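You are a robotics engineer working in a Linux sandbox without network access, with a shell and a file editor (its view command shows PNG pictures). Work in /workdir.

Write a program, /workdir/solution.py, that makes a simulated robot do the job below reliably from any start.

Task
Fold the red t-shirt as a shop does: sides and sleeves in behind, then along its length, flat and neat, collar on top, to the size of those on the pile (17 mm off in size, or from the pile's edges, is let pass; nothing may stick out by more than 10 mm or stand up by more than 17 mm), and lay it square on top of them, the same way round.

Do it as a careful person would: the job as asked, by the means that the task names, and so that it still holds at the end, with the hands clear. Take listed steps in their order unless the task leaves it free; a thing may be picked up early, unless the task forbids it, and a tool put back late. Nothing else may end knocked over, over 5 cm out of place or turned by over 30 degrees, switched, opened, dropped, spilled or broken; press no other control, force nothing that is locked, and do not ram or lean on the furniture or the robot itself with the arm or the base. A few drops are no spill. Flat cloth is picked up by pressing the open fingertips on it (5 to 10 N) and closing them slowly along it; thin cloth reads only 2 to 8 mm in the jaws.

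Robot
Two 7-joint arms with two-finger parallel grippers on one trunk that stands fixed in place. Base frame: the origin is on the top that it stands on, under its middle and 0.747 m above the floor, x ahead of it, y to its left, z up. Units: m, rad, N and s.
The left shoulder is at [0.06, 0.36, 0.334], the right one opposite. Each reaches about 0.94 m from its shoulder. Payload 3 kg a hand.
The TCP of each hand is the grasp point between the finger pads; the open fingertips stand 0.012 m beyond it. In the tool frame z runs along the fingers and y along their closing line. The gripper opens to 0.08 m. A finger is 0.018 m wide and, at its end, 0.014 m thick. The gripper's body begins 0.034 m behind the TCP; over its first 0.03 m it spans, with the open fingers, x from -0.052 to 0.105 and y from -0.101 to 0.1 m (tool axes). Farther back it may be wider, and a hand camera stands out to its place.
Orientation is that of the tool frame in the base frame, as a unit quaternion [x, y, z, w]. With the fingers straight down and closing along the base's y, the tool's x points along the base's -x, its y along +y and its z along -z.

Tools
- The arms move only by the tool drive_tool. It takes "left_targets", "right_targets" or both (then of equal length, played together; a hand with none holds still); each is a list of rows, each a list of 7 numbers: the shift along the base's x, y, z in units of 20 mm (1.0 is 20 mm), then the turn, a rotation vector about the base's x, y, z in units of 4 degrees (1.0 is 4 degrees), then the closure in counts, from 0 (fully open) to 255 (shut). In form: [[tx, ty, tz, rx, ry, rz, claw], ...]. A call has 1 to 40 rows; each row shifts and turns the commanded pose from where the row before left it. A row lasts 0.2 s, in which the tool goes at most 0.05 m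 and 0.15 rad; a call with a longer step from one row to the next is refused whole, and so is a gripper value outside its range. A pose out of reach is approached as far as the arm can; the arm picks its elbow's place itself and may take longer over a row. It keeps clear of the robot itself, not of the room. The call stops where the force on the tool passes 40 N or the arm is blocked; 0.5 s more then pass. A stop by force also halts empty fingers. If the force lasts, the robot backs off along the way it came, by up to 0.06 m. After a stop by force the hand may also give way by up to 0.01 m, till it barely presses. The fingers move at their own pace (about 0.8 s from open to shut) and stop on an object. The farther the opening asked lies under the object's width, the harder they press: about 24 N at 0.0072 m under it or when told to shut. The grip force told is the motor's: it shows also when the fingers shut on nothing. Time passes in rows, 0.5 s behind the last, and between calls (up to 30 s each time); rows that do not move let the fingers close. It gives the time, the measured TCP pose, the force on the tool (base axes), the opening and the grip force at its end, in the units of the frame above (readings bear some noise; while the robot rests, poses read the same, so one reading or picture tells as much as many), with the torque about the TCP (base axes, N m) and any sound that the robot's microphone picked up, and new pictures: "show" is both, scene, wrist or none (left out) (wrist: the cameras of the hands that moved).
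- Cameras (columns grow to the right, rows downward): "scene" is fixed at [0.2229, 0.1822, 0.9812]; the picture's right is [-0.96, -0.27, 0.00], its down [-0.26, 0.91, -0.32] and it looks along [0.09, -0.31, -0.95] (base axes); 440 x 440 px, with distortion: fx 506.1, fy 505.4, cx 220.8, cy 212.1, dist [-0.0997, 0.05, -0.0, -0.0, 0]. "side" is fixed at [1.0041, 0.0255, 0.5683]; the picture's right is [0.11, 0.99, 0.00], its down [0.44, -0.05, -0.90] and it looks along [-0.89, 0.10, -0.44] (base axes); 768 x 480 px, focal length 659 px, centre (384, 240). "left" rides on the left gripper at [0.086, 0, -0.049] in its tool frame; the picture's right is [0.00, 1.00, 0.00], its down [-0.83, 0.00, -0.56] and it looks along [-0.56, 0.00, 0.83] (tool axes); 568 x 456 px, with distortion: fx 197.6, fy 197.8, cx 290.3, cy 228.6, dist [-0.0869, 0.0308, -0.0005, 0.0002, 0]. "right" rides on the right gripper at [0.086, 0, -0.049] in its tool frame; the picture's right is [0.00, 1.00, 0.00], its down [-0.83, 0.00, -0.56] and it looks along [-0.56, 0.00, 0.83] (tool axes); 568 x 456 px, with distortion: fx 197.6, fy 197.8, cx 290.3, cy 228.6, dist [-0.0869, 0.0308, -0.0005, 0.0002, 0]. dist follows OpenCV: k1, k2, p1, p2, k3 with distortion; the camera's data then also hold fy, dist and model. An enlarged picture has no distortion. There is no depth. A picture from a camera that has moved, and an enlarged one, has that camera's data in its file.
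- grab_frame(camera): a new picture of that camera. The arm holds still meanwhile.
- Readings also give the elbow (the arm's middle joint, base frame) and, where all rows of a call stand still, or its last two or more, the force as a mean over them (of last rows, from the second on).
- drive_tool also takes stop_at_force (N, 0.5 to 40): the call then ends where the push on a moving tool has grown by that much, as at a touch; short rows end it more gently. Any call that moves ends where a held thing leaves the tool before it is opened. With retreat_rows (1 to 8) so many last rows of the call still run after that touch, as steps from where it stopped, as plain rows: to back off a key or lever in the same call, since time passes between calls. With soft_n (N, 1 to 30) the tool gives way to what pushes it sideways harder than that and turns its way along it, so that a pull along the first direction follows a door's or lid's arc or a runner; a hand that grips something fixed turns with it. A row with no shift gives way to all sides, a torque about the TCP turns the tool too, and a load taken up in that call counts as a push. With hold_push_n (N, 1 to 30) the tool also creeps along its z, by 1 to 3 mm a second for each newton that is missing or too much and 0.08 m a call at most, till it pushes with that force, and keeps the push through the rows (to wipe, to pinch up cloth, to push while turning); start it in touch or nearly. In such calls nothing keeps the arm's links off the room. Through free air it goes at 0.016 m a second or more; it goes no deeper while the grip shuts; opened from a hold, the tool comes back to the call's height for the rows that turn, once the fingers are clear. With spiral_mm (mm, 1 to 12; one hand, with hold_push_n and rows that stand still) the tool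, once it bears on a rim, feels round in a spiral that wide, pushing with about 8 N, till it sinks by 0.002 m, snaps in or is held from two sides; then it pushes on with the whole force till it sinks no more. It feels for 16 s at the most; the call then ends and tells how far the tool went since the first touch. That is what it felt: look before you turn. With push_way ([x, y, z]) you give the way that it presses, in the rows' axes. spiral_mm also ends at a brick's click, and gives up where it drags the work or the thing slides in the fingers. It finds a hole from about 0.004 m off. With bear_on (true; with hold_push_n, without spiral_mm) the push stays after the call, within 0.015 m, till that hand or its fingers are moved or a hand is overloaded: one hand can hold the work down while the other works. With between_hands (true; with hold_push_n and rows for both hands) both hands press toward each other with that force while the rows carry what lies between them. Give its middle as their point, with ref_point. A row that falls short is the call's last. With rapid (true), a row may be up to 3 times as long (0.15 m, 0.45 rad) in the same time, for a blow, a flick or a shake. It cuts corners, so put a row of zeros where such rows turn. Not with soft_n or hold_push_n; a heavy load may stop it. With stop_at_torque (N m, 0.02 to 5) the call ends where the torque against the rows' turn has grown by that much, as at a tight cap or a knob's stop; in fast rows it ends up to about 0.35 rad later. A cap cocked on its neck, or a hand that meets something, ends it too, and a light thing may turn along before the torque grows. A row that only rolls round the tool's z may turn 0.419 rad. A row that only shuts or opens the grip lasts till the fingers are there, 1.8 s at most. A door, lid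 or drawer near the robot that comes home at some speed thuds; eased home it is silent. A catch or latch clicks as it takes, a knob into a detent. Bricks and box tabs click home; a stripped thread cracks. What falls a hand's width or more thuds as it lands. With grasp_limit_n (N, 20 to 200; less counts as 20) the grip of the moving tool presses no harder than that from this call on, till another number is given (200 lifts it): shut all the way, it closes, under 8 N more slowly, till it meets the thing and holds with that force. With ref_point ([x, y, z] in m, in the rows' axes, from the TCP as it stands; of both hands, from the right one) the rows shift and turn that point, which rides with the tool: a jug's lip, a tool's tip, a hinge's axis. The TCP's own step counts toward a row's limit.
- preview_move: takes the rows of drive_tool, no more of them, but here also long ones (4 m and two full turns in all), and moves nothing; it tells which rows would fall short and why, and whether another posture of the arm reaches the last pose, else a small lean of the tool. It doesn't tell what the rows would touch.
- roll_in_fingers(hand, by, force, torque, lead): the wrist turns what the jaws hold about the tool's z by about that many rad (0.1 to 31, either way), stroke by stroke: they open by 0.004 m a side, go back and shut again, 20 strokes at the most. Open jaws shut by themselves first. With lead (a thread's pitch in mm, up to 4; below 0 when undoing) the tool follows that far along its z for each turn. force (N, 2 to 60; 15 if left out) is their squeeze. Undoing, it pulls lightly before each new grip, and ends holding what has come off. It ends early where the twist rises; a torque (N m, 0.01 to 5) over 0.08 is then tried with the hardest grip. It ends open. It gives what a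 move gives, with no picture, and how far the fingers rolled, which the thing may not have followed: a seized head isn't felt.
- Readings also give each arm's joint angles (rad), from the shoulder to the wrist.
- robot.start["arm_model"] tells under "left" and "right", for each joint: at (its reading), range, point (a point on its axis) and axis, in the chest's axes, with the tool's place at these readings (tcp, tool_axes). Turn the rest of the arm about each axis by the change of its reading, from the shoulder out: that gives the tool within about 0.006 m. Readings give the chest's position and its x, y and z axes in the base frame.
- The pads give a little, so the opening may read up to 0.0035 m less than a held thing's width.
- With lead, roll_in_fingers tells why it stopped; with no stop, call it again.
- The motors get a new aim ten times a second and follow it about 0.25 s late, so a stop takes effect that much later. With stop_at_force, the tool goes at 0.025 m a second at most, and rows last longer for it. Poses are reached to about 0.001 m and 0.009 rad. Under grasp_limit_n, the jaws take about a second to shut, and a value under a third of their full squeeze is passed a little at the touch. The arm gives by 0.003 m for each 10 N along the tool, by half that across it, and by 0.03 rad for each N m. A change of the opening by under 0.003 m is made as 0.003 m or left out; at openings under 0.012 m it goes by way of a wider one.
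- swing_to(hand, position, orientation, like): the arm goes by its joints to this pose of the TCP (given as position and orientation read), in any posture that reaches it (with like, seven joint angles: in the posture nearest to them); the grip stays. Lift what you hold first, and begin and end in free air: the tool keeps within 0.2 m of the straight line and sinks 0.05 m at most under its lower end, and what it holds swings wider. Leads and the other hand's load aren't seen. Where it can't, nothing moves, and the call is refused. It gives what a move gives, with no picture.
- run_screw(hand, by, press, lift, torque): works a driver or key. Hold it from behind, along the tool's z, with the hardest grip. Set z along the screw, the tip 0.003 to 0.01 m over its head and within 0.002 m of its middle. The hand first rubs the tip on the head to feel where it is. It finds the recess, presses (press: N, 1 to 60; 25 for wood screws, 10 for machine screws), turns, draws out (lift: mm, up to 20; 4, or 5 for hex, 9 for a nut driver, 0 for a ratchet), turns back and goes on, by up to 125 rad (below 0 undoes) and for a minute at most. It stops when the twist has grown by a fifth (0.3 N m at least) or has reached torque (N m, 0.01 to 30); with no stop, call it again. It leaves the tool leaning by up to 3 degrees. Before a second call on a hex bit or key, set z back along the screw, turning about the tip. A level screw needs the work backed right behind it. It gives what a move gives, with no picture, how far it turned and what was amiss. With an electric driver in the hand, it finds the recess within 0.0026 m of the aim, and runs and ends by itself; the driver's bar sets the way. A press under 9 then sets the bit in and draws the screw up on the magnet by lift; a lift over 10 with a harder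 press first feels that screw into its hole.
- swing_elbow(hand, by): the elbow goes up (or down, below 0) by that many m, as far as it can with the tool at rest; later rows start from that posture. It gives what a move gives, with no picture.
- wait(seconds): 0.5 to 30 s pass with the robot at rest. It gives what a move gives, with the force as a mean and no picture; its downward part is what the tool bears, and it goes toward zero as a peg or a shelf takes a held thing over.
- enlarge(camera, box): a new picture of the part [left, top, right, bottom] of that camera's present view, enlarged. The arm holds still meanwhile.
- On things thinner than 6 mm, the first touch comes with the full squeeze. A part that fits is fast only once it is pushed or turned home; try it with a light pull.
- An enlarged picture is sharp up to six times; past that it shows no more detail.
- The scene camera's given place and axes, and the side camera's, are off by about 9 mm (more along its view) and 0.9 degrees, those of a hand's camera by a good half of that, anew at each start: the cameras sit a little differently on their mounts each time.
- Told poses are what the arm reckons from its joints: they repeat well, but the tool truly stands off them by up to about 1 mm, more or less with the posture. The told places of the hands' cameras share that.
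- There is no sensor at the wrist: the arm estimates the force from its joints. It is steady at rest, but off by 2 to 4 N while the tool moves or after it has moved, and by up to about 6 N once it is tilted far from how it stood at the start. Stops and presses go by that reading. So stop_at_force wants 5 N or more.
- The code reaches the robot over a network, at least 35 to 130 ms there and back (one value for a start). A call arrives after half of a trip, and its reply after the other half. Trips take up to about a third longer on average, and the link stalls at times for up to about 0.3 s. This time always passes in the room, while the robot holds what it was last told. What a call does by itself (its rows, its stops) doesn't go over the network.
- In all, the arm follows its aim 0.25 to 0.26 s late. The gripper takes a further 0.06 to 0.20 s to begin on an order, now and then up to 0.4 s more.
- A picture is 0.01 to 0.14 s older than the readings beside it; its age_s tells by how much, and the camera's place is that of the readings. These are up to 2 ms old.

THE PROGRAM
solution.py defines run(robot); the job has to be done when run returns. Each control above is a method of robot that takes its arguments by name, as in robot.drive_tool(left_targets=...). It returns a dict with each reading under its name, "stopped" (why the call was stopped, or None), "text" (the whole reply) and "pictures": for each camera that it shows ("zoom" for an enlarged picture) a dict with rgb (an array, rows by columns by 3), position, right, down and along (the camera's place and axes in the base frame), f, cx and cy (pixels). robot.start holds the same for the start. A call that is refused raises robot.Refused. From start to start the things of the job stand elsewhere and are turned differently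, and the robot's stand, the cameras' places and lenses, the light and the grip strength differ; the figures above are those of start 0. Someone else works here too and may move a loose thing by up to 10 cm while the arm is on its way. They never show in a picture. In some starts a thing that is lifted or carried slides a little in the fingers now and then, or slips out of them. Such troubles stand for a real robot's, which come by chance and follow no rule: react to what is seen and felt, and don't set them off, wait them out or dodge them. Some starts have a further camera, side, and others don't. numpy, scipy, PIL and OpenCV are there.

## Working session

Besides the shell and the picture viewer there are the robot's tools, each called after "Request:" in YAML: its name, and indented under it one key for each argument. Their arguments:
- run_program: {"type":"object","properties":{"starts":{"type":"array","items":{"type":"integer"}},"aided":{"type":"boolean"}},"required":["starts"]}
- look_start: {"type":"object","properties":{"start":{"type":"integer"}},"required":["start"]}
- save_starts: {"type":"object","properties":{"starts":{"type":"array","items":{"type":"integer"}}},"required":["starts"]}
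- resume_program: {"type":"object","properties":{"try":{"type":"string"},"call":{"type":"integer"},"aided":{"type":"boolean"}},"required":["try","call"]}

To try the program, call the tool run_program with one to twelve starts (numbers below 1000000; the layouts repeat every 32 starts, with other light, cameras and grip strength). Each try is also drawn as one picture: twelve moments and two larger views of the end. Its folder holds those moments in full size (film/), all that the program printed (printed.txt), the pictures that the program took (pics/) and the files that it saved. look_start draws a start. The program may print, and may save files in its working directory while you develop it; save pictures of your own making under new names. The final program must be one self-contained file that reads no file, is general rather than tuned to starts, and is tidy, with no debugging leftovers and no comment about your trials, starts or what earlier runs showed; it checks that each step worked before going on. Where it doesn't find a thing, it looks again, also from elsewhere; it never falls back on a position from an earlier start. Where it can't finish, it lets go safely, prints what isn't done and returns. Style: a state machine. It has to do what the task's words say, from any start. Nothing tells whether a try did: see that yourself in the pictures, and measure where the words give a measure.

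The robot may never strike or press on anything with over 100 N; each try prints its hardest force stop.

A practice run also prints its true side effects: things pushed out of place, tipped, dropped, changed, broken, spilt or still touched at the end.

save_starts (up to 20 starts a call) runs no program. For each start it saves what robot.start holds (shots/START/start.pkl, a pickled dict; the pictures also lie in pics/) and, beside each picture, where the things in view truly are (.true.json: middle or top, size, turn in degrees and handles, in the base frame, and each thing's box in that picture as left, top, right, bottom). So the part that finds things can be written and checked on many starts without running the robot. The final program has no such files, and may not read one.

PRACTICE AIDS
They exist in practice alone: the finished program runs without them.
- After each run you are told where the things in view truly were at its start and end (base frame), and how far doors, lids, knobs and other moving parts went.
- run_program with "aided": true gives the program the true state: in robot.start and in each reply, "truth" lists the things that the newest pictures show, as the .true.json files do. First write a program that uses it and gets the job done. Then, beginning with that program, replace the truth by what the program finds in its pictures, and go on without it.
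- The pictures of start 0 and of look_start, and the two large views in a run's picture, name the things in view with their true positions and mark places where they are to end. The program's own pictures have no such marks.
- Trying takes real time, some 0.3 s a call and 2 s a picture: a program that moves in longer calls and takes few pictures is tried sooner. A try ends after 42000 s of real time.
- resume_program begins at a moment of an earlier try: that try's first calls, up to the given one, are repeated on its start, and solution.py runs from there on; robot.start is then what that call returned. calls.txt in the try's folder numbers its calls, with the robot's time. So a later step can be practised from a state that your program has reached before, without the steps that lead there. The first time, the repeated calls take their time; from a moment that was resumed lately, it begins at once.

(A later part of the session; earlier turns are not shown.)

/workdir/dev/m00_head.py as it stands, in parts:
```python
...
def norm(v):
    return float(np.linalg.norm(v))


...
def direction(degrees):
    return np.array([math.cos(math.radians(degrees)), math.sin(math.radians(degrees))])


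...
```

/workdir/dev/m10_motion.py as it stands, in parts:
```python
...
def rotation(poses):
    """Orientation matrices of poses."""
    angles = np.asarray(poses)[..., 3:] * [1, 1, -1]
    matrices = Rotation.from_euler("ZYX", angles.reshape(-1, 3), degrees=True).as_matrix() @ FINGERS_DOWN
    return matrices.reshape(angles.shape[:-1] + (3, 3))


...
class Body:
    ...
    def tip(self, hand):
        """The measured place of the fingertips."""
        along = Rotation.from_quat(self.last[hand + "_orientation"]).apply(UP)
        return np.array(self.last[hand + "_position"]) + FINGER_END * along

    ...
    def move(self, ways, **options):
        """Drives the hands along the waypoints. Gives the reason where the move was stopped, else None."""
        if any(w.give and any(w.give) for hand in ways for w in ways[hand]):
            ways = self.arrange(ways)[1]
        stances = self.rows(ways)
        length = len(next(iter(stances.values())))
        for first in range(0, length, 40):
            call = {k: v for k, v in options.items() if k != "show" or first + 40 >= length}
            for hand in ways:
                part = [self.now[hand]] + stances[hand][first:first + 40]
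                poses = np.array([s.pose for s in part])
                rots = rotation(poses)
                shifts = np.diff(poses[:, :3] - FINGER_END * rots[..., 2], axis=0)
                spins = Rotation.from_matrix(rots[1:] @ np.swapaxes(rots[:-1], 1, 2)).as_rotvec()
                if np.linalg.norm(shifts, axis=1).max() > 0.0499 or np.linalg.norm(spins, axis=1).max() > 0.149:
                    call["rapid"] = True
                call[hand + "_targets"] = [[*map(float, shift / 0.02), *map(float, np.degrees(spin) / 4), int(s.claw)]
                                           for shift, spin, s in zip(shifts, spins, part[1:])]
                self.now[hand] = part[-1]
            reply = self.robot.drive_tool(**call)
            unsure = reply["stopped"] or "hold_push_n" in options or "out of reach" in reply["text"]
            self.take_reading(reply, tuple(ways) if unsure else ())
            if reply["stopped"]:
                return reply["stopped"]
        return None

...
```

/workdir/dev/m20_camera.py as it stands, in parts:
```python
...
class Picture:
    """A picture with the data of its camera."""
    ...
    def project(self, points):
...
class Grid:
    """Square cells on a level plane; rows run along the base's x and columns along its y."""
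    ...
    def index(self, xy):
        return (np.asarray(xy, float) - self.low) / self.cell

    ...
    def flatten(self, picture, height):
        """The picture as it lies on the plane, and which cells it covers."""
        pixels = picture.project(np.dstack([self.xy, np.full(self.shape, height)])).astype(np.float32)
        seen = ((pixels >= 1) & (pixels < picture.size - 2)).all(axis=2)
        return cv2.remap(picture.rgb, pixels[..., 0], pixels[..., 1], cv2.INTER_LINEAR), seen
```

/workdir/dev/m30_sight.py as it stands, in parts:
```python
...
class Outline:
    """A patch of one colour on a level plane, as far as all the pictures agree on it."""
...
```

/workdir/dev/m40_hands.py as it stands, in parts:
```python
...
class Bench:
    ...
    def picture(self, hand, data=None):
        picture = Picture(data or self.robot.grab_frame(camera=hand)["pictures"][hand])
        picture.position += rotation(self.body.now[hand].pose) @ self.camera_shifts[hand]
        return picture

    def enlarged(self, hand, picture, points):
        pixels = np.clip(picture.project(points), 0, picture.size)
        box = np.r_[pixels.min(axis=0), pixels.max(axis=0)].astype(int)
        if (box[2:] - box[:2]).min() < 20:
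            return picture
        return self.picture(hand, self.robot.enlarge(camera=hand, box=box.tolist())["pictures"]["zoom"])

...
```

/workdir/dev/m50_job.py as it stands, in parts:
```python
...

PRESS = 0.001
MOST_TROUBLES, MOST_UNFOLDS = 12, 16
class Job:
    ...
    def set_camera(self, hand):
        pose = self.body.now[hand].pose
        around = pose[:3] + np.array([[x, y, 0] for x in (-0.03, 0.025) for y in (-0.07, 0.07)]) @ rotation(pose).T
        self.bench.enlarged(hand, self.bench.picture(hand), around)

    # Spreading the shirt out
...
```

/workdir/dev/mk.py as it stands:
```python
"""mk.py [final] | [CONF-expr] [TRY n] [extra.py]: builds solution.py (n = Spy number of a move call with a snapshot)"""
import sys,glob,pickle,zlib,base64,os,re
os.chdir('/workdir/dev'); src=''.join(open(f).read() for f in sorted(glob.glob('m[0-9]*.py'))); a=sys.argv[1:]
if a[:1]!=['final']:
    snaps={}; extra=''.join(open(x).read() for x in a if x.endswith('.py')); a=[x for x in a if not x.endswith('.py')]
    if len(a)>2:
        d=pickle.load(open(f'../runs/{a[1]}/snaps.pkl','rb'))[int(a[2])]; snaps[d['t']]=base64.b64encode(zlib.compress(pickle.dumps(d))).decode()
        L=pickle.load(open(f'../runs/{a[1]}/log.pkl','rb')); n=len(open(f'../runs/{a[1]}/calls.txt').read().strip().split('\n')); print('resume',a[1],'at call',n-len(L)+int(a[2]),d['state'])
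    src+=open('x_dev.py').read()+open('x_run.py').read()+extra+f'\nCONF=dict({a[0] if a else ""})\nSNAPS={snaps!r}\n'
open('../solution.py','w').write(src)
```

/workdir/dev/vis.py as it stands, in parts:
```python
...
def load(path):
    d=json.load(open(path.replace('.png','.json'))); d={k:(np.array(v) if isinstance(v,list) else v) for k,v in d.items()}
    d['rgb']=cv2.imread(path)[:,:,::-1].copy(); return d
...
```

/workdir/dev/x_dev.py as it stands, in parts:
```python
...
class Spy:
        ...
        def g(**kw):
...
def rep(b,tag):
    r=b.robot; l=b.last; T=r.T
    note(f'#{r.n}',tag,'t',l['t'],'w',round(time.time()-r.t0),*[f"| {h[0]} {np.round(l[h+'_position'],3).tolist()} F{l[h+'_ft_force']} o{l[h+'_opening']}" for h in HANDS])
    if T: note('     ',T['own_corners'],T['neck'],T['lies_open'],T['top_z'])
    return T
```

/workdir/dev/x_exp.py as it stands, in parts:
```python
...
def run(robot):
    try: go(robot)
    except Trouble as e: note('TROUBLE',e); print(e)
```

View /workdir/v/a.png

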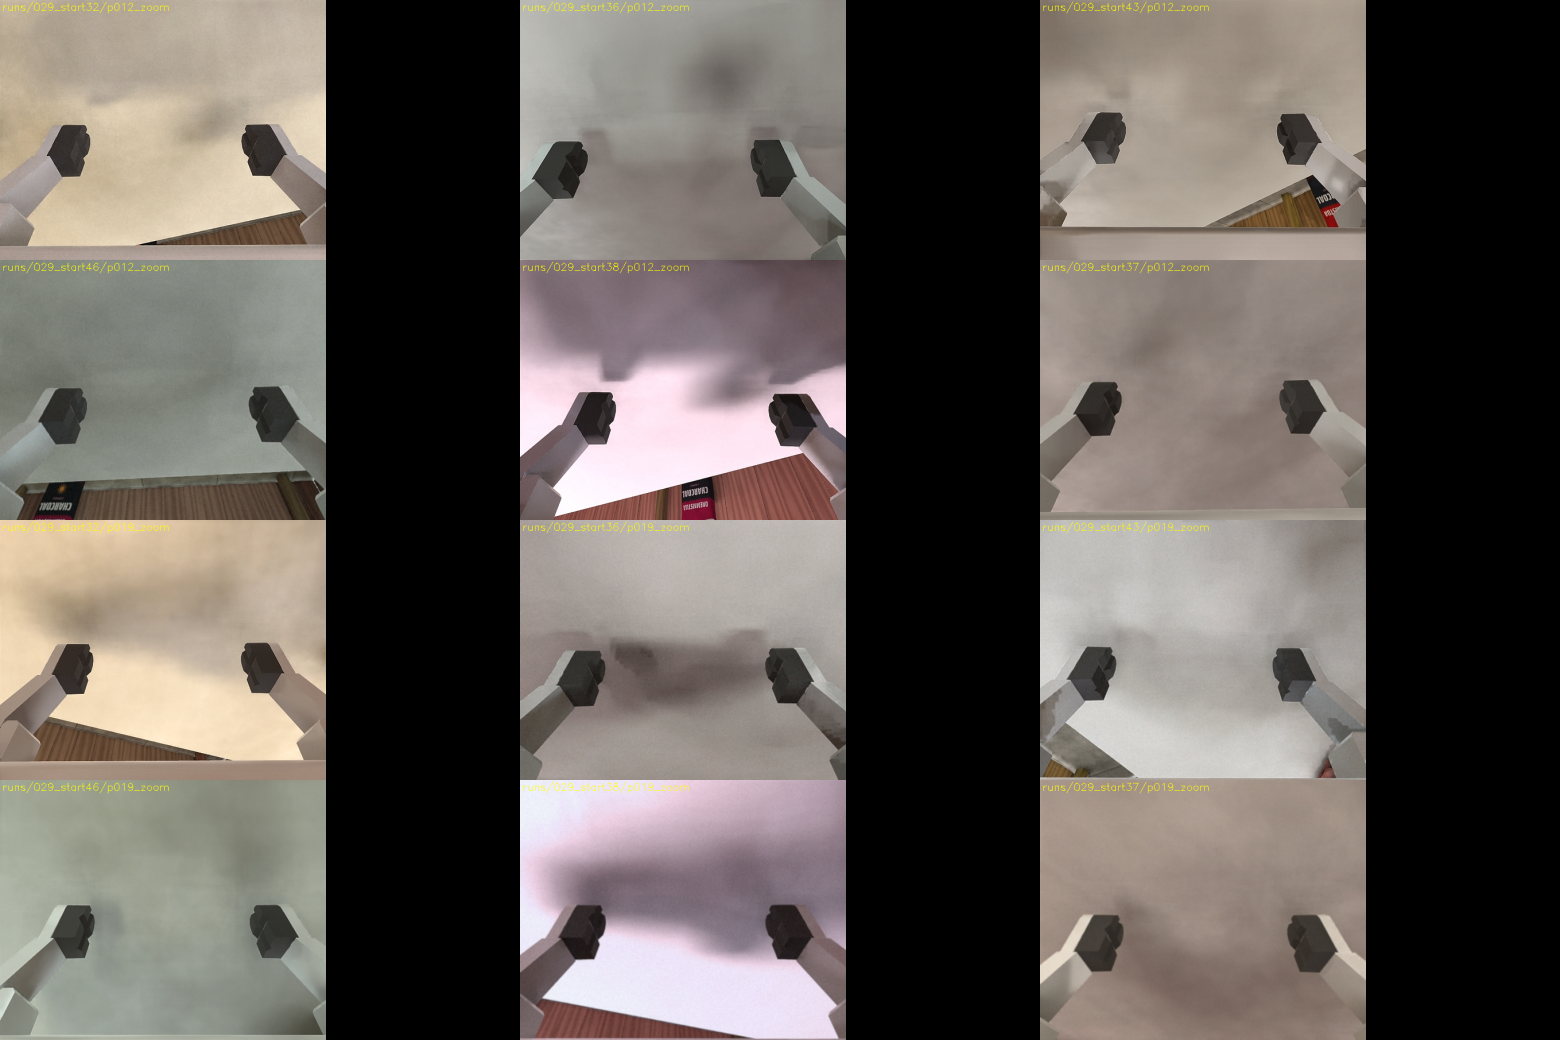

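```bash
cd /workdir/dev; cat pk.py; cat >> m20_camera.py <<'EOF'
def camera_shift(picture, pose):
    """How far a hand's camera sits off its told place, in tool axes, going by the ends of the dark open fingers."""
    rim = [[[0.009, side * y, 0], [0.001, 0, 0.001]] for side in (1, -1) for y in np.linspace(0.043, 0.051, 5)]
    rim += [[[x, side * 0.04, 0], [0, -side * 0.0014, 0]] for side in (1, -1) for x in np.linspace(-0.006, 0.002, 5)]
    rim, outward = np.moveaxis(rim, 1, 0)
    shade = cv2.GaussianBlur(np.log(picture.rgb.mean(axis=2) + 10), (0, 0), 0.006 * picture.focal[0])

    def shades(points):
        pixels = picture.project(pose[:3] + points @ rotation(pose).T)
        return ndimage.map_coordinates(shade, [pixels[..., 1], pixels[..., 0]], order=1, mode="nearest")

    shift = np.zeros(3)
    for reach, count in ((0.015, 21), (0.002, 15)):
        shifts = shift + np.array(list(itertools.product(np.linspace(-reach, reach, count), repeat=3)))[:, None]
        contrasts = np.minimum(shades(rim + outward - shifts) - shades(rim - outward - shifts), 1.2).mean(axis=1)
        shift = shifts[contrasts.argmax(), 0]
    return shift if contrasts.max() > 0.3 else np.zeros(3)


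EOF
cat > ld.py <<'EOF'
"""loads the program's modules and saved pictures"""
import glob,types,pickle,cv2,numpy as np,sys,os
from scipy.spatial.transform import Rotation
S=types.ModuleType('S'); exec(compile(''.join(open(f).read() for f in sorted(glob.glob('/workdir/dev/m[0-9]*.py'))),'S','exec'),S.__dict__)
def raw(f):
    d=pickle.load(open(f,'rb')); d['rgb']=cv2.imdecode(d['jpg'],1)[:,:,::-1]; return d
def pic(f): return S.Picture(raw(f))
def log(run): return pickle.load(open(f'/workdir/runs/{run}/log.pkl','rb'))
def pose(e,h):
    R=Rotation.from_quat(e[h+'_orientation']).as_matrix(); y,p,r=Rotation.from_matrix(R@S.FINGERS_DOWN).as_euler('ZYX',degrees=True)
    return np.r_[np.array(e[h+'_position'])+0.012*R[:,2],y,p,-r]
def dec(o):
    if isinstance(o,tuple) and len(o)==3 and isinstance(o[0],str) and o[0]=='@':
        x=object.__new__(getattr(S,o[1])); x.__dict__.update(dec(o[2])); return x
    if isinstance(o,dict): return {k:dec(v) for k,v in o.items()}
    return o
def snaps(run): return dec(pickle.load(open(f'/workdir/runs/{run}/snaps.pkl','rb')))
def sheet(ims,cols,w,h,out='/workdir/v/a.png'):
    rows=(len(ims)+cols-1)//cols; o=np.zeros((rows*h,cols*w,3),np.uint8)
    for i,im in enumerate(ims):
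        im,txt=im if isinstance(im,tuple) else (im,'')
        s=min(w/im.shape[1],h/im.shape[0]); im=cv2.resize(np.ascontiguousarray(im),(int(im.shape[1]*s),int(im.shape[0]*s)),interpolation=cv2.INTER_AREA)
        for k,t in enumerate(txt.split('\n')): cv2.putText(im,t,(3,13+14*k),0,0.42,(0,0,0),3); cv2.putText(im,t,(3,13+14*k),0,0.42,(255,255,0),1)
        o[i//cols*h:i//cols*h+im.shape[0],i%cols*w:i%cols*w+im.shape[1]]=im
    cv2.imwrite(out,o[:,:,::-1])
EOF
cat > t4.py <<'EOF'
from ld import *
import time
ims=[];A=[]
for s in (32,36,43,46,38,37):
    L=log(f'029_start{s}')
    for n,h in((12,'left'),(19,'right')):
        p=pic(f'/workdir/runs/029_start{s}/p{n:03d}_zoom.pkl'); P=pose(L[n-3],h); t=time.time(); sh=S.camera_shift(p,P); A.append(sh)
        print(s,h,np.round(sh*1000,1),round(time.time()-t,2),L[n-3][h+'_opening'])
        R=S.rotation(P); p.position+=R@sh; im=p.rgb.copy()
        for sd in(1,-1):
            q=p.project(P[:3]+np.array([[.009,sd*.054,0],[.009,sd*.04,0],[-.009,sd*.04,0]])@R.T); cv2.polylines(im,[np.int32(q*8)],0,(255,0,0),1,cv2.LINE_AA,3)
        ims.append(im[im.shape[0]*35//100:im.shape[0]*80//100])
print(np.mean(A,0)*1000,np.std(A,0)*1000); sheet(ims,2,700,250)
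EOF
python3 t4.py
```

```text
import sys,pickle,cv2,glob,numpy as np
sys.path.insert(0,'/workdir/dev')
def loadp(f):
    d=pickle.load(open(f,'rb')); d['rgb']=cv2.imdecode(d.pop('jpg'),1)[:,:,::-1].copy(); return d
if __name__=='__main__':
    from sheet import sheet
    ims=[]
    import os
    if os.path.exists("/workdir/v/a.png"): os.remove("/workdir/v/a.png")
    for f in filter(os.path.exists,sys.argv[4:]):
        im=loadp(f)['rgb'][:,:,::-1].copy(); cv2.putText(im,f[-30:-4],(4,18),0,0.6,(0,255,255),1); ims.append(im)
    sheet(ims,int(sys.argv[1]),int(sys.argv[2]),int(sys.argv[3]))
32 left [ 3.9 -1.2 -0.6] 0.08 0.08
32 right [ 5.9 -1.8 -2.1] 0.07 0.08
36 left [3.3 8.1 7.8] 0.08 0.08
36 right [0.9 0.6 4.2] 0.07 0.08
43 left [-0.9  1.8 -3.3] 0.07 0.08
43 right [2.7 4.8 1.5] 0.07 0.08
46 left [-0.9 -1.5  4.5] 0.07 0.08
46 right [ 2.1 -4.8  1.5] 0.07 0.08
38 left [ 3.9 -5.7  3. ] 0.07 0.08
38 right [-0.6 -0.9  2.7] 0.07 0.08
37 left [-1.5  1.5  1.2] 0.07 0.08
37 right [ 1.9 -0.9  6.9] 0.07 0.08
[ 1.70833333 -0.00595238  2.2797619 ] [2.26318103 3.62969826 3.1758895 ]
```

View /workdir/v/a.png

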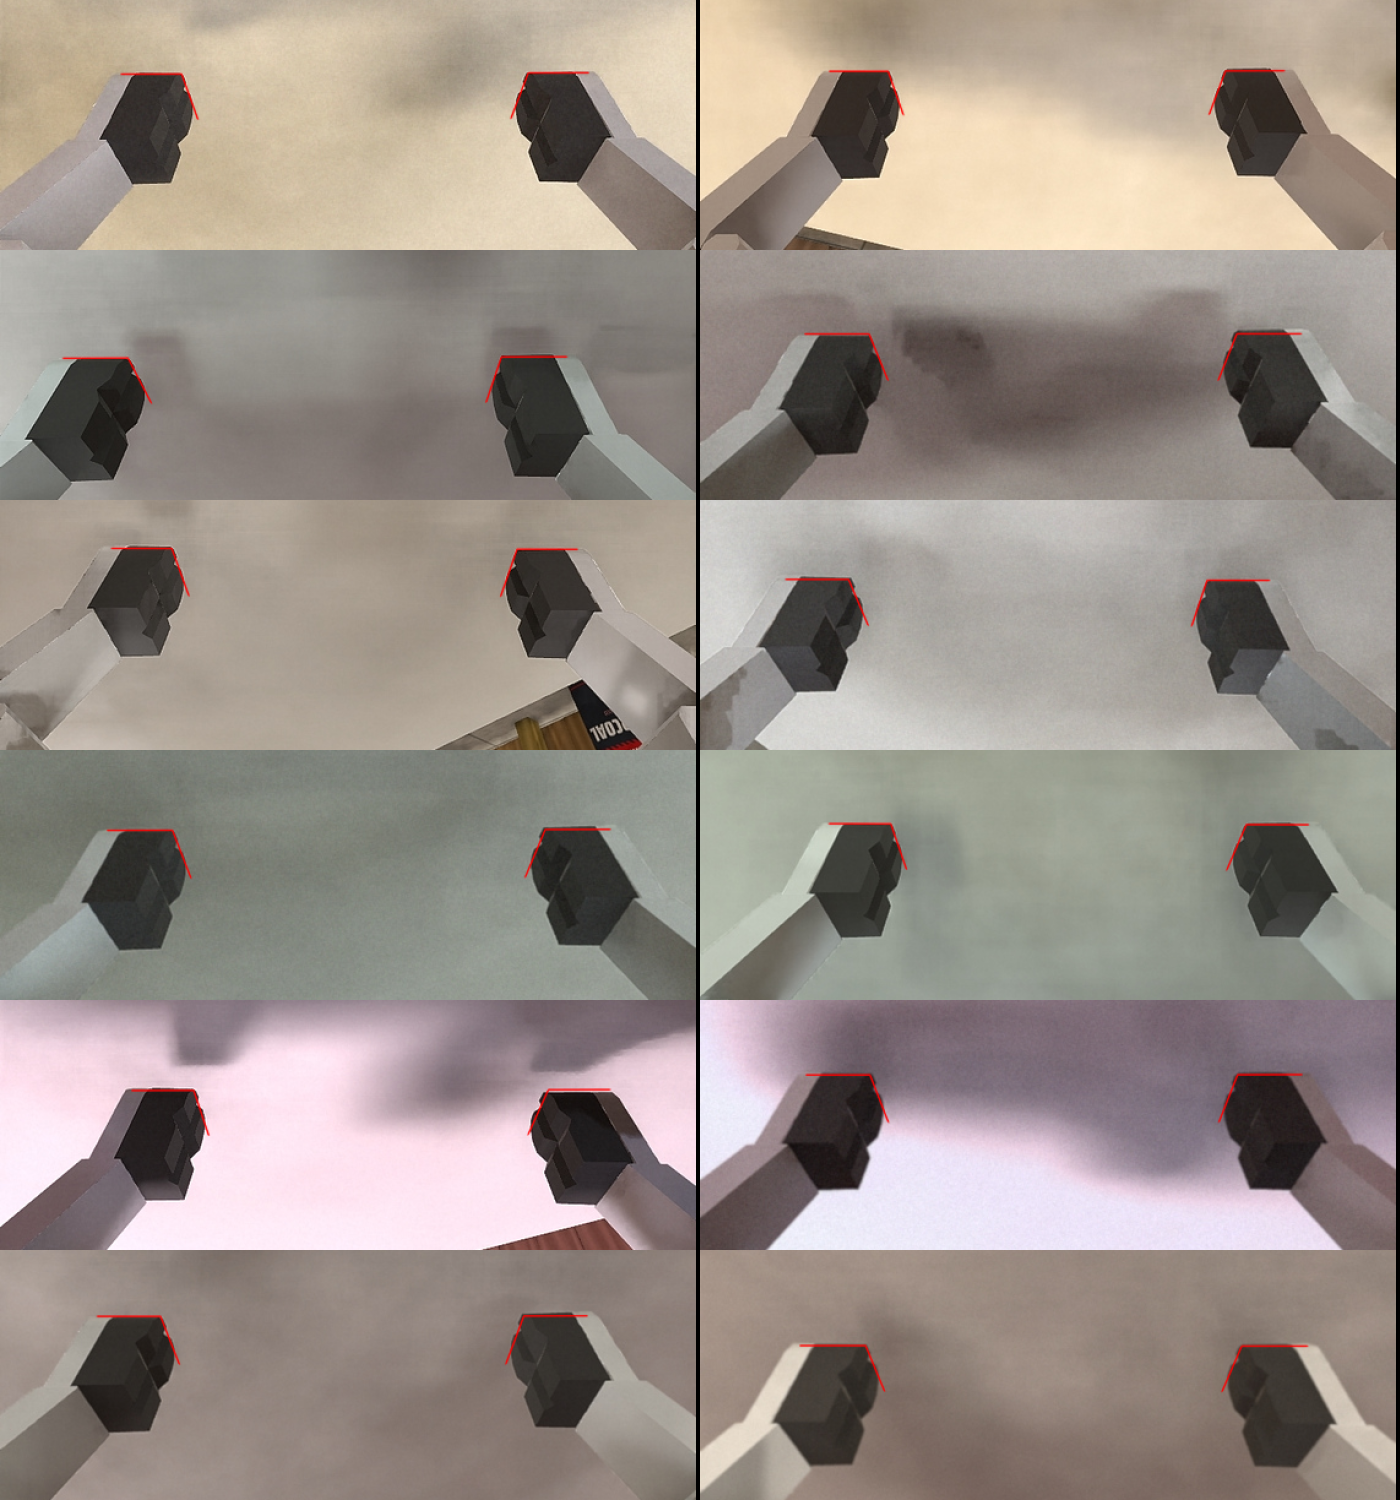

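```bash
cd /workdir/dev; python3 - <<'EOF'
import re
s=open('m20_camera.py').read()
s=s.replace("[[[0.009, side * y, 0], [0.001, 0, 0.001]]","[[[0.008, side * y, -0.0025], [0.001, 0, 0.001]]").replace("[[[x, side * 0.04, 0], [0, -side * 0.0014, 0]] for side in (1, -1) for x in np.linspace(-0.006, 0.002, 5)]","[[[x, side * 0.04, -0.0025], [0, -side * 0.0014, 0]] for side in (1, -1) for x in np.linspace(-0.007, 0, 5)]")
open('m20_camera.py','w').write(s)
s=open('m50_job.py').read()
s=s.replace("        self.bench.enlarged(hand, self.bench.picture(hand), around)\n","        self.bench.camera_shifts[hand] += camera_shift(self.bench.enlarged(hand, self.bench.picture(hand), around), pose)\n").replace("PRESS = 0.001","PRESS = 0.003")
open('m50_job.py','w').write(s)
EOF
python3 t4.py | tail -1; python3 mk.py "seconds=85,most=dict(draw_out=2,spread=2,gather=1,lay_by_hem=1,recover=1),free=('inspect',)"
```

```text
[ 0.69642857 -0.03571429 -0.30357143] [2.20140744 3.57612786 3.13759367]
```

Request:
run_program:
  starts: [32,36,43,46,38,37]
  aided: true

```text
start 32: the program ran to its end; ended at 53 s after 42 calls; force stops 0; side effects: none; picture: runs/030_start32/film.png
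truly, at the start (base frame, m): red t-shirt middle [0.292, 0.045, 0.014], its own corners (two of the hem, then the upper outer ends) [[0.328, 0.087, -0.004], [0.291, 0.038, -0.006], [0.236, 0.087, -0.006], [0.38, -0.041, -0.006]], the middle of its top edge [0.265, -0.006, -0.005], 22% lying open; folded blue t-shirt middle [0.279, 0.497, 0.045], turned 71.0 degrees; folded yellow t-shirt middle [0.271, 0.503, 0.023], turned 72.0 degrees; folded green t-shirt middle [0.275, 0.494, 0.003], turned 70.0 degrees
truly, at the end (base frame, m): red t-shirt middle [0.353, -0.108, 0.008], its own corners (two of the hem, then the upper outer ends) [[0.331, -0.113, 0.024], [0.257, 0.006, -0.005], [0.346, 0.085, -0.003], [0.32, -0.118, 0.034]], the middle of its top edge [0.273, -0.049, -0.002], 33% lying open
draw_out: not enough reach for the right arm near [ 0.37 -0.26  0.01]

start 36: the program ran to its end; ended at 29 s after 31 calls; force stops 0; side effects: none; picture: runs/030_start36/film.png
truly, at the start (base frame, m): red t-shirt middle [0.212, -0.065, 0.018], its own corners (two of the hem, then the upper outer ends) [[0.169, -0.099, -0.001], [0.215, -0.058, -0.002], [0.259, -0.117, -0.002], [0.142, 0.037, -0.002]], the middle of its top edge [0.248, -0.02, -0.002], 22% lying open; folded blue t-shirt middle [0.343, -0.422, 0.048], turned -82.0 degrees; folded yellow t-shirt middle [0.354, -0.425, 0.027], turned -81.0 degrees; folded green t-shirt middle [0.347, -0.423, 0.007], turned -84.0 degrees
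truly, at the end (base frame, m): red t-shirt middle [0.212, -0.065, 0.018], its own corners (two of the hem, then the upper outer ends) [[0.169, -0.099, -0.001], [0.215, -0.058, -0.002], [0.259, -0.117, -0.002], [0.142, 0.037, -0.002]], the middle of its top edge [0.248, -0.02, -0.002], 22% lying open; folded blue t-shirt middle [0.343, -0.422, 0.048], turned -82.0 degrees; folded yellow t-shirt middle [0.354, -0.425, 0.027], turned -81.0 degrees; folded green t-shirt middle [0.347, -0.423, 0.007], turned -84.0 degrees
draw_out: not enough room for the right arm near [0.14 0.01 0.05]
draw_out: not enough room for the right arm near [0.14 0.01 0.05]

start 43: the program ran to its end; ended at 81 s after 54 calls; force stops 2, the hardest at 60 N; side effects: red tee is still touched; picture: runs/030_start43/film.png
truly, at the start (base frame, m): red t-shirt middle [0.235, 0.182, 0.018], its own corners (two of the hem, then the upper outer ends) [[0.289, 0.194, 0.0], [0.23, 0.177, -0.002], [0.215, 0.249, -0.002], [0.254, 0.06, -0.002]], the middle of its top edge [0.183, 0.157, -0.002], 22% lying open; folded blue t-shirt middle [0.192, 0.569, 0.049], turned 102.0 degrees; folded yellow t-shirt middle [0.182, 0.572, 0.027], turned 104.0 degrees; folded green t-shirt middle [0.189, 0.566, 0.007], turned 101.0 degrees
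truly, at the end (base frame, m): red t-shirt middle [0.287, -0.023, 0.01], its own corners (two of the hem, then the upper outer ends) [[0.249, 0.049, 0.007], [0.23, 0.109, -0.002], [0.204, 0.173, 0.0], [0.291, -0.289, 0.004]], the middle of its top edge [0.258, -0.036, 0.004], 43% lying open; folded green t-shirt middle [0.189, 0.566, 0.007], turned 101.0 degrees; folded yellow t-shirt middle [0.182, 0.572, 0.027], turned 104.0 degrees; folded blue t-shirt middle [0.192, 0.569, 0.049], turned 102.0 degrees
spread: a move was stopped: stopped in row 6 (left hand): the force on the tool passed its limit at 52 N (the readings are from after the stop); the commanded pose is now the measured one
spread: a move was stopped: stopped in row 6 (left hand): the force on the tool passed its limit at 60 N (the readings are from after the stop); the commanded pose is now the measured one

start 46: the program ran to its end; ended at 31 s after 31 calls; force stops 0; side effects: none; picture: runs/030_start46/film.png
truly, at the start (base frame, m): red t-shirt middle [0.213, 0.057, 0.015], its own corners (two of the hem, then the upper outer ends) [[0.266, 0.075, -0.004], [0.209, 0.052, -0.005], [0.188, 0.123, -0.006], [0.244, -0.062, -0.005]], the middle of its top edge [0.164, 0.028, -0.005], 22% lying open; folded blue t-shirt middle [0.323, 0.487, 0.045], turned 39.0 degrees; folded yellow t-shirt middle [0.319, 0.496, 0.024], turned 40.0 degrees; folded green t-shirt middle [0.318, 0.486, 0.003], turned 37.0 degrees
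truly, at the end (base frame, m): red t-shirt middle [0.213, 0.057, 0.015], its own corners (two of the hem, then the upper outer ends) [[0.266, 0.075, -0.004], [0.209, 0.052, -0.005], [0.188, 0.123, -0.006], [0.244, -0.062, -0.005]], the middle of its top edge [0.164, 0.028, -0.005], 22% lying open; folded blue t-shirt middle [0.323, 0.487, 0.045], turned 39.0 degrees
draw_out: not enough room for the right arm near [ 0.03 -0.03  0.25]
draw_out: not enough reach for the right arm near [-0.06 -0.13  0.13]

start 38: the program ran to its end; ended at 43 s after 40 calls; force stops 2, the hardest at 42 N; side effects: red tee is still touched; picture: runs/030_start38/film.png
truly, at the start (base frame, m): red t-shirt middle [0.223, -0.052, 0.021], its own corners (two of the hem, then the upper outer ends) [[0.271, -0.025, 0.003], [0.219, -0.059, 0.001], [0.185, 0.007, 0.001], [0.276, -0.164, 0.001]], the middle of its top edge [0.18, -0.091, 0.001], 22% lying open
truly, at the end (base frame, m): red t-shirt middle [0.228, -0.055, 0.02], its own corners (two of the hem, then the upper outer ends) [[0.276, -0.025, 0.002], [0.22, -0.06, 0.001], [0.185, 0.007, 0.001], [0.291, -0.159, 0.001]], the middle of its top edge [0.184, -0.093, 0.002], 22% lying open; folded blue t-shirt middle [0.306, 0.247, 0.052], turned 106.0 degrees; folded yellow t-shirt middle [0.295, 0.242, 0.03], turned 107.0 degrees; folded green t-shirt middle [0.302, 0.238, 0.01], turned 104.0 degrees
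draw_out: a move was stopped: stopped in row 6 (right hand): the force on the tool passed its limit at 42 N (the readings are from after the stop); the commanded pose is now the measured one
draw_out: a move was stopped: stopped in row 1 (right hand): the force on the tool passed its limit at 40 N (the readings are from after the stop); the commanded pose is now the measured one

start 37: the program ran to its end; ended at 41 s after 42 calls; force stops 0; side effects: none; picture: runs/030_start37/film.png
truly, at the start (base frame, m): red t-shirt middle [0.187, 0.141, 0.017], its own corners (two of the hem, then the upper outer ends) [[0.14, 0.112, -0.002], [0.19, 0.147, -0.003], [0.227, 0.084, -0.004], [0.129, 0.25, -0.003]], the middle of its top edge [0.228, 0.182, -0.003], 22% lying open
truly, at the end (base frame, m): red t-shirt middle [0.289, 0.09, 0.015], its own corners (two of the hem, then the upper outer ends) [[0.247, 0.046, -0.003], [0.286, 0.095, -0.003], [0.344, 0.05, -0.004], [0.197, 0.177, -0.003]], the middle of its top edge [0.308, 0.144, -0.003], 23% lying open; folded blue t-shirt middle [0.189, -0.14, 0.047], turned -74.0 degrees; folded yellow t-shirt middle [0.199, -0.142, 0.026], turned -73.0 degrees; folded green t-shirt middle [0.193, -0.136, 0.005], turned -76.0 degrees
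draw_out: not enough room for the other arm near [0.33 0.2  0.38]
```

```bash
cd /workdir/runs; for s in 32 36 43 46 38 37; do echo == $s; tail -n +7 030_start$s/notes.txt | cut -c1-220; done
```

```text
== 32
#22 (m22) inspect t 22.8 w 18 open 0.22 top 0.058
#26 (m22) draw_out t 22.8 w 20 open 0.22 top 0.058
   plan 4 of 6 cost 18.4 s 1.7 r [0.375, -0.022][-30, -10]->[0.378, -0.262, 0.013][117, -23, 3]
   press r z0.0055 F[-1.7, -3.7, 14.8]
   shut 0.004
#32 (m32) inspect t 44.5 w 136 open 0.33 top 0.045
#37 (m33) draw_out t 48.1 w 140 open 0.33 top 0.045
   noplan 6 not enough reach for the right arm near [ 0.37 -0.26  0.01]
PRINT draw_out: not enough reach for the right arm near [ 0.37 -0.26  0.01]
#37 (m33) recover t 48.1 w 143 open 0.33 top 0.045
#38 (m38) inspect t 53.0 w 145 open 0.33 top 0.045
#42 (m38) draw_out t 53.0 w 147 open 0.33 top 0.045
HALT
END t 53.0 w 147
== 36
#22 (m22) inspect t 22.8 w 17 open 0.22 top 0.061
#26 (m22) draw_out t 22.8 w 19 open 0.22 top 0.061
   noplan 6 not enough room for the right arm near [0.14 0.01 0.05]
PRINT draw_out: not enough room for the right arm near [0.14 0.01 0.05]
#26 (m22) recover t 22.8 w 25 open 0.22 top 0.061
#27 (m27) inspect t 28.3 w 28 open 0.22 top 0.061
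#31 (m27) draw_out t 28.3 w 29 open 0.22 top 0.061
   noplan 6 not enough room for the right arm near [0.14 0.01 0.05]
PRINT draw_out: not enough room for the right arm near [0.14 0.01 0.05]
#31 (m27) recover t 28.3 w 33 open 0.22 top 0.061
HALT
END t 28.3 w 33
== 43
#22 (m22) inspect t 25.2 w 19 open 0.22 top 0.061
#26 (m22) draw_out t 25.2 w 21 open 0.22 top 0.061
   plan 4 of 6 cost 12.1 s 2.4 r [0.265, 0.076][91, 3]->[0.308, -0.281, 0.017][58, 23, -20]
   press r z0.0056 F[1.2, -2.6, 21.2]
   shut 0.002
#32 (m32) inspect t 49.3 w 132 open 0.43 top 0.04
#37 (m33) spread t 51.5 w 135 open 0.43 top 0.04
   plan 0 of 8 cost 30.8 s 3.0 l [0.218, 0.168][-19, 27]->[0.405, 0.2, 0.017][32, 6, -13] r [0.291, -0.279][7, 30]->[0.325, -0.251, 0.017][-12, 23, 8]
STOP 41 stopped in row 6 (left hand): the force on the tool passed its limit at 52 N (the readings are from after the stop); the commanded pose is now the measured one
PRINT spread: a move was stopped: stopped in row 6 (left hand): the force on the tool passed its limit at 52 N (the readings are from after the stop); the commanded pose is now the measured one
#41 (m41) recover t 59.5 w 148 open 0.43 top 0.04
#44 (m44) inspect t 63.7 w 168 open 0.43 top 0.04
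#49 (m45) spread t 66.3 w 171 open 0.43 top 0.04
   plan 0 of 8 cost 38.1 s 8.0 l [0.217, 0.166][-8, 25]->[0.405, 0.199, 0.017][16, 8, -8] r [0.292, -0.278][-19, 31]->[0.326, -0.25, 0.017][-94, -8, 9]
STOP 54 stopped in row 6 (left hand): the force on the tool passed its limit at 60 N (the readings are from after the stop); the commanded pose is now the measured one
PRINT spread: a move was stopped: stopped in row 6 (left hand): the force on the tool passed its limit at 60 N (the readings are from after the stop); the commanded pose is now the measured one
#54 (m54) recover t 81.1 w 192 open 0.44 top 0.04
HALT
END t 81.1 w 192
== 46
#22 (m22) inspect t 25.6 w 19 open 0.22 top 0.058
#26 (m22) draw_out t 25.6 w 21 open 0.22 top 0.058
   noplan 6 not enough room for the right arm near [ 0.03 -0.03  0.25]
PRINT draw_out: not enough room for the right arm near [ 0.03 -0.03  0.25]
#26 (m22) recover t 25.6 w 26 open 0.22 top 0.058
#27 (m27) inspect t 30.9 w 29 open 0.22 top 0.058
#31 (m27) draw_out t 30.9 w 31 open 0.22 top 0.058
   noplan 6 not enough reach for the right arm near [-0.06 -0.13  0.13]
PRINT draw_out: not enough reach for the right arm near [-0.06 -0.13  0.13]
#31 (m27) recover t 30.9 w 35 open 0.22 top 0.058
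HALT
END t 30.9 w 35
== 38
#22 (m22) inspect t 23.4 w 18 open 0.22 top 0.064
#26 (m22) draw_out t 23.4 w 20 open 0.22 top 0.064
   plan 4 of 6 cost 24.1 s 2.7 r [0.274, -0.147][61, 7]->[0.345, -0.468, 0.02][131, -22, -24]
STOP 29 stopped in row 6 (right hand): the force on the tool passed its limit at 42 N (the readings are from after the stop); the commanded pose is now the measured one
PRINT draw_out: a move was stopped: stopped in row 6 (right hand): the force on the tool passed its limit at 42 N (the readings are from after the stop); the commanded pose is now the measured one
#29 (m29) recover t 30.3 w 42 open 0.22 top 0.064
#31 (m31) inspect t 33.1 w 58 open 0.22 top 0.064
#36 (m32) draw_out t 35.5 w 62 open 0.22 top 0.064
   plan 4 of 6 cost 6.4 s 1.0 r [0.272, -0.146][79, 19]->[0.345, -0.468, 0.02][40, 14, -9]
   press r z0.0098 F[-1.9, -4.1, 37.1]
STOP 40 stopped in row 1 (right hand): the force on the tool passed its limit at 40 N (the readings are from after the stop); the commanded pose is now the measured one
   shut 0.01
PRINT draw_out: a move was stopped: stopped in row 1 (right hand): the force on the tool passed its limit at 40 N (the readings are from after the stop); the commanded pose is now the measured one
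#40 (m40) recover t 42.8 w 84 open 0.22 top 0.064
HALT
END t 42.8 w 84
== 37
#22 (m22) inspect t 23.0 w 18 open 0.22 top 0.06
#26 (m22) draw_out t 23.0 w 20 open 0.22 top 0.06
#26 (m22) gather t 23.0 w 20 open 0.22 top 0.06
   plan 0 of 4 cost 0.6 s 0.0 l [0.184, 0.124][-62, 22]->[0.312, 0.075, 0.036][-62, 7, 2]
   press l z0.0251 F[2.4, -0.3, 4.0]
   shut 0.006
#32 (m32) inspect t 33.4 w 85 open 0.23 top 0.061
#37 (m33) draw_out t 35.5 w 89 open 0.23 top 0.061
   noplan 6 not enough room for the other arm near [0.33 0.2  0.38]
PRINT draw_out: not enough room for the other arm near [0.33 0.2  0.38]
#37 (m33) recover t 35.5 w 93 open 0.23 top 0.061
#38 (m38) inspect t 40.5 w 95 open 0.23 top 0.061
#42 (m38) draw_out t 40.5 w 97 open 0.23 top 0.061
HALT
END t 40.5 w 97
```

View /workdir/runs/030_start32/film.png

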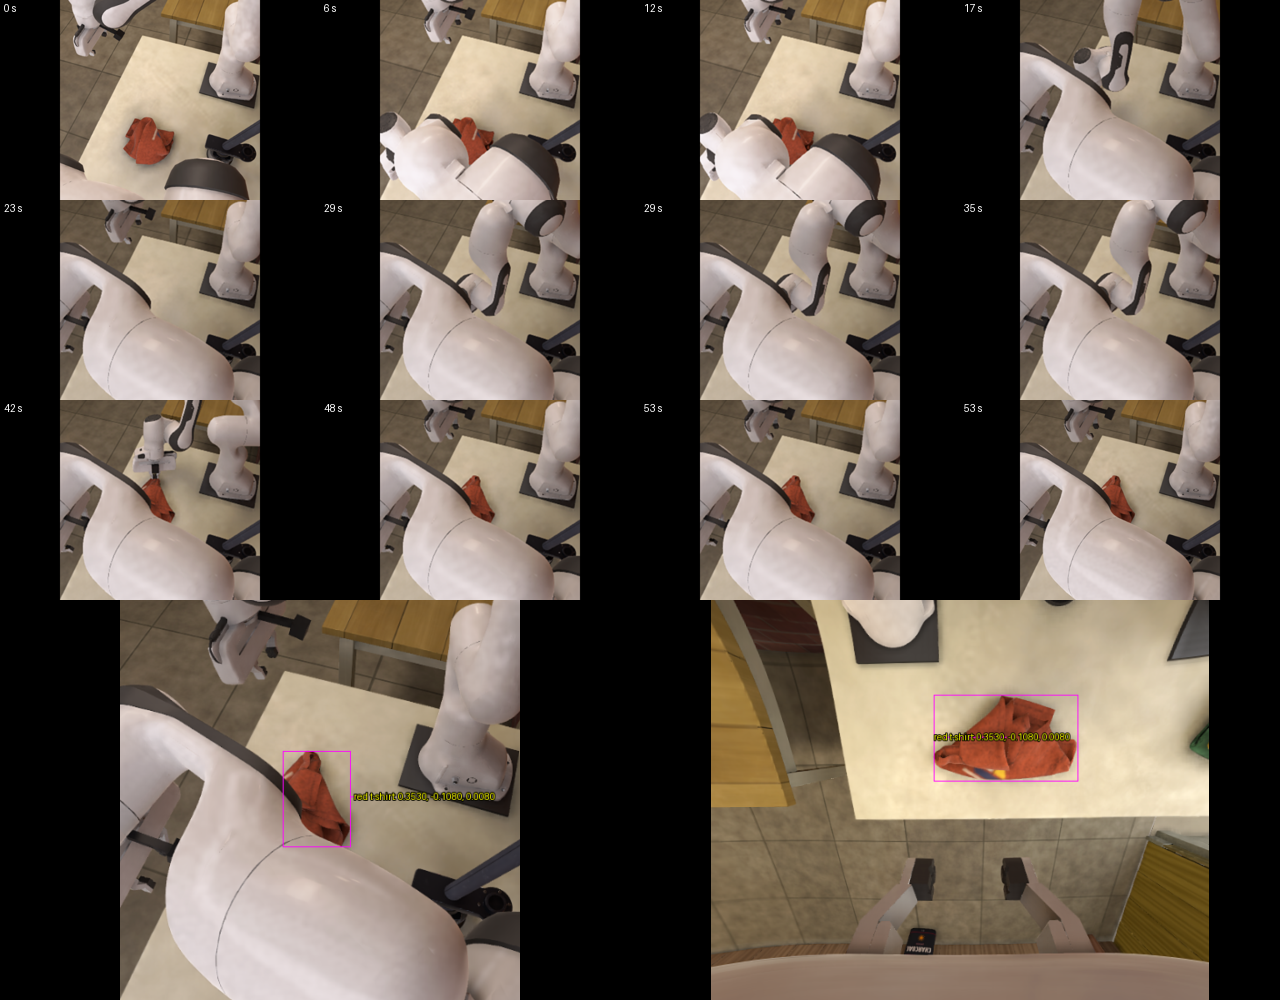

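```bash
cd /workdir/dev; cat x_exp.py | cut -c1-260; cat > ov.py <<'EOF'
"""ov.py run... : every look of these runs, rectified, with outline, truth and the following pinch"""
from ld import *
def looks(run):
    L=log(run); sn=snaps(run); out=[]
    for i,e in enumerate(L):
        if e['call']=='enlarge' and L[i-1]['call']=='enlarge' :
            k=max([k for k in sn if k<=e['n']],default=min(sn)); b=sn[k]['bench']; ps=[]
            for j in(i-1,i):
                h=L[j]['kw']['camera']; p=pic(f'/workdir/runs/{run}/p{j+1:03d}_zoom.pkl'); m=[x for x in L[:j] if h+'_orientation' in x]
                if m: p.position+=S.rotation(pose(m[-1],h))@b['camera_shifts'][h]
                ps.append(p)
            T=[t for x in L[:i+1] for t in x.get('truth') or [] if t['name']=='red t-shirt']
            grips=[]
            for x in L[i+1:]:
                if x['call']=='enlarge': break
                hs=[h for h in S.HANDS if x['kw'].get(h+'_targets') and x['kw'][h+'_targets'][-1][6]==255]
                if hs: grips=[pose(x,h) for h in hs]; break
            out.append((e['n'],ps,b,T[-1] if T else None,grips))
    return out
def draw(ps,b,T,grips,half=None,fit=True):
    tb=b['table']; z=tb.height+0.005
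    r=S.Outline(ps,S.is_red,z,tb,S.Grid(*S.WORK_AREA,0.005)); lo,hi=r.points.min(0),r.points.max(0); half=half or (hi-lo).max()/2+0.04; c=(lo+hi)/2
    o=S.Outline(ps,S.is_red,z,tb,S.Grid(lo-.05,hi+.05,0.0015)); g=S.Grid(c-half,c+half,half/300)
    p=min(ps,key=lambda p:S.norm(p.position[:2]-c)); im=g.flatten(p,z)[0].copy()
    px=lambda xy:np.int32(g.index(xy)[...,::-1]*8)
    for k in cv2.findContours(o.mask.astype(np.uint8),0,1)[0]: cv2.polylines(im,[px(o.grid.low+k[:,0,::-1]*o.grid.cell)],1,(0,255,0),1,cv2.LINE_AA,3)
    if T:
        for i,q in enumerate(T['own_corners']+[T['neck']]): cv2.circle(im,tuple(px(q[:2])),24,(0,0,255),-1,8,3)
    for P in grips:
        d=S.direction(P[3]+90)*0.018; cv2.line(im,tuple(px(P[:2]-d)),tuple(px(P[:2]+d)),(0,255,255),2,8,3)
    im=np.ascontiguousarray(im[::-1,::-1])
    if T:
        for i,q in enumerate(T['own_corners']+[T['neck']]): cv2.putText(im,'0123N'[i],tuple(600-px(q[:2])//8+4),0,0.6,(0,0,255),2)
    return im,o
if __name__=='__main__':
    ims=[]
    for a in sys.argv[2:]:
        run,*sel=a.split(':'); ls=looks(run)
        for n,ps,b,T,grips in ([ls[int(i)] for i in sel[0].split(',') if -len(ls)<=int(i)<len(ls)] if sel else ls[1:]):
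            im,o=draw(ps,b,T,grips); ims.append((im,f'{run} #{n} A{o.area:.3f}'+(f" open {T['lies_open']} top {T['top_z']-b['table'].height:.3f}" if T else '')))
    c=int(sys.argv[1]); w=min(600,1500//c); sheet(ims,c,w,w)
EOF
python3 ov.py 3 030_start32:1,2 030_start43:1,2 030_start38:1 030_start37:2
```

```text
class X:
    def __init__(s,robot,zt):
        s.r=Spy(robot); s.b=Body(s.r); s.zt=s.b.table=zt
    def touch(s,h,depth=0.04):
        b=s.b; b.move({h:[Way(b.now[h].pose[:3]-depth*UP,speed=0.025)]},stop_at_force=6)
    def shut(s,hands,lift=0.02,**k):
        b=s.b; b.move({h:[Way(b.tip(h)-0.001*UP,claw=SHUT),Way(rows=2),Way(b.tip(h)+lift*UP,rows=2)] for h in hands},**k)
    def pinch(s,spec,then=None,op=0.04,lift=0.02,z=None,give=LEVEL,enough=8,press=0.003):
        "spec: hand -> (place, closing heading); then: ways afterwards. Returns those, settled."
        b=s.b; opts=[]; z=s.zt if z is None else z
        def yaws(h):
            p,c=spec[h]; rad=heading(np.asarray(p)-b.arms[h].foot); y=[rad+wrap(c+k-rad) for k in(90,-90)]
            return sorted(y,key=lambda v:abs(v-rad))
        for ys in itertools.product(*[yaws(h) for h in spec]):
            w={h:[Way(at(spec[h][0],z+0.13),y,give=give,claw=claw_for(op)),Way(at(spec[h][0],z+0.02)),Way(at(spec[h][0],z))] for h,y in zip(spec,ys)}
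            for h in then or {}: w[h]=w.get(h,[Way()]*3)+then[h]
            opts.append(w)
        t=time.time(); P=b.plan(opts,enough=enough); w=P.ways; note('plan',P.index,P.cost,time.time()-t,*[np.array([[v.yaw,v.pitch,v.roll] for v in (w[h][0],w[h][-1])]).round() for h in w])
        b.begin(P)
        def low(h): 
            v=w[h][2]; return v.tip+UP*(0.008*abs(math.sin(math.radians(v.pitch)))-press)
        b.move({h:[Way(w[h][1].tip,claw=claw_for(op)),Way(low(h),rows=3)] for h in spec})
        rep(b,'touch'); b.move({h:[Way(claw=SHUT),Way(rows=2),Way(low(h)+lift*UP,rows=1)] for h in spec},show='wrist'); rep(b,'shut')
        return {h:v[3:] for h,v in w.items()}
    def let(s,hands,op=0.04,up=0.13):
        b=s.b; b.move({h:[Way(claw=claw_for(op)),Way(b.tip(h)+0.025*UP)] for h in hands})
        for out,u in ((0,up),(0.06,up),(0.12,up),(0.06,0.05),(0,0.03)):
            try:
                b.move({h:[Way(b.tip(h)+at(out*unit(b.tip(h)[:2]-b.arms[h].foot),u),give=FREE)] for h in hands}); return
            except NoWay as e: note('let',e)
    def zoom(s,h,c,half=0.28,z=0):
        pic=Picture(s.r.grab_frame(camera=h)['pictures'][h])
        px=pic.project(np.array([[c[0]+i*half,c[1]+j*half,z] for i in(-1,1) for j in(-1,1)]))
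        lo=np.clip(px.min(0),0,pic.size); hi=np.clip(px.max(0),0,pic.size)
        s.r.enlarge(camera=h,box=[int(lo[0]),int(lo[1]),int(hi[0]),int(hi[1])])
    def side(s): s.r.grab_frame(camera='side')
    def park(s,hands,y=0.2):
        s.b.begin(s.b.plan([{h:[Way([0.42,SIDE[h]*y,0.36],0,28,give=EXACT)] for h in hands}]))
    def look(s,c=(0.33,0),half=0.25,tag='look',hands=HANDS):
        s.park(HANDS)
        for h in hands: s.zoom(h,c,half)
        s.side(); return rep(s.b,tag)
def part(w,a,b=None): return {h:v[a:b] for h,v in w.items()}
def run(robot):
    try: go(robot)
    except Trouble as e: note('TROUBLE',e); print(e)
```

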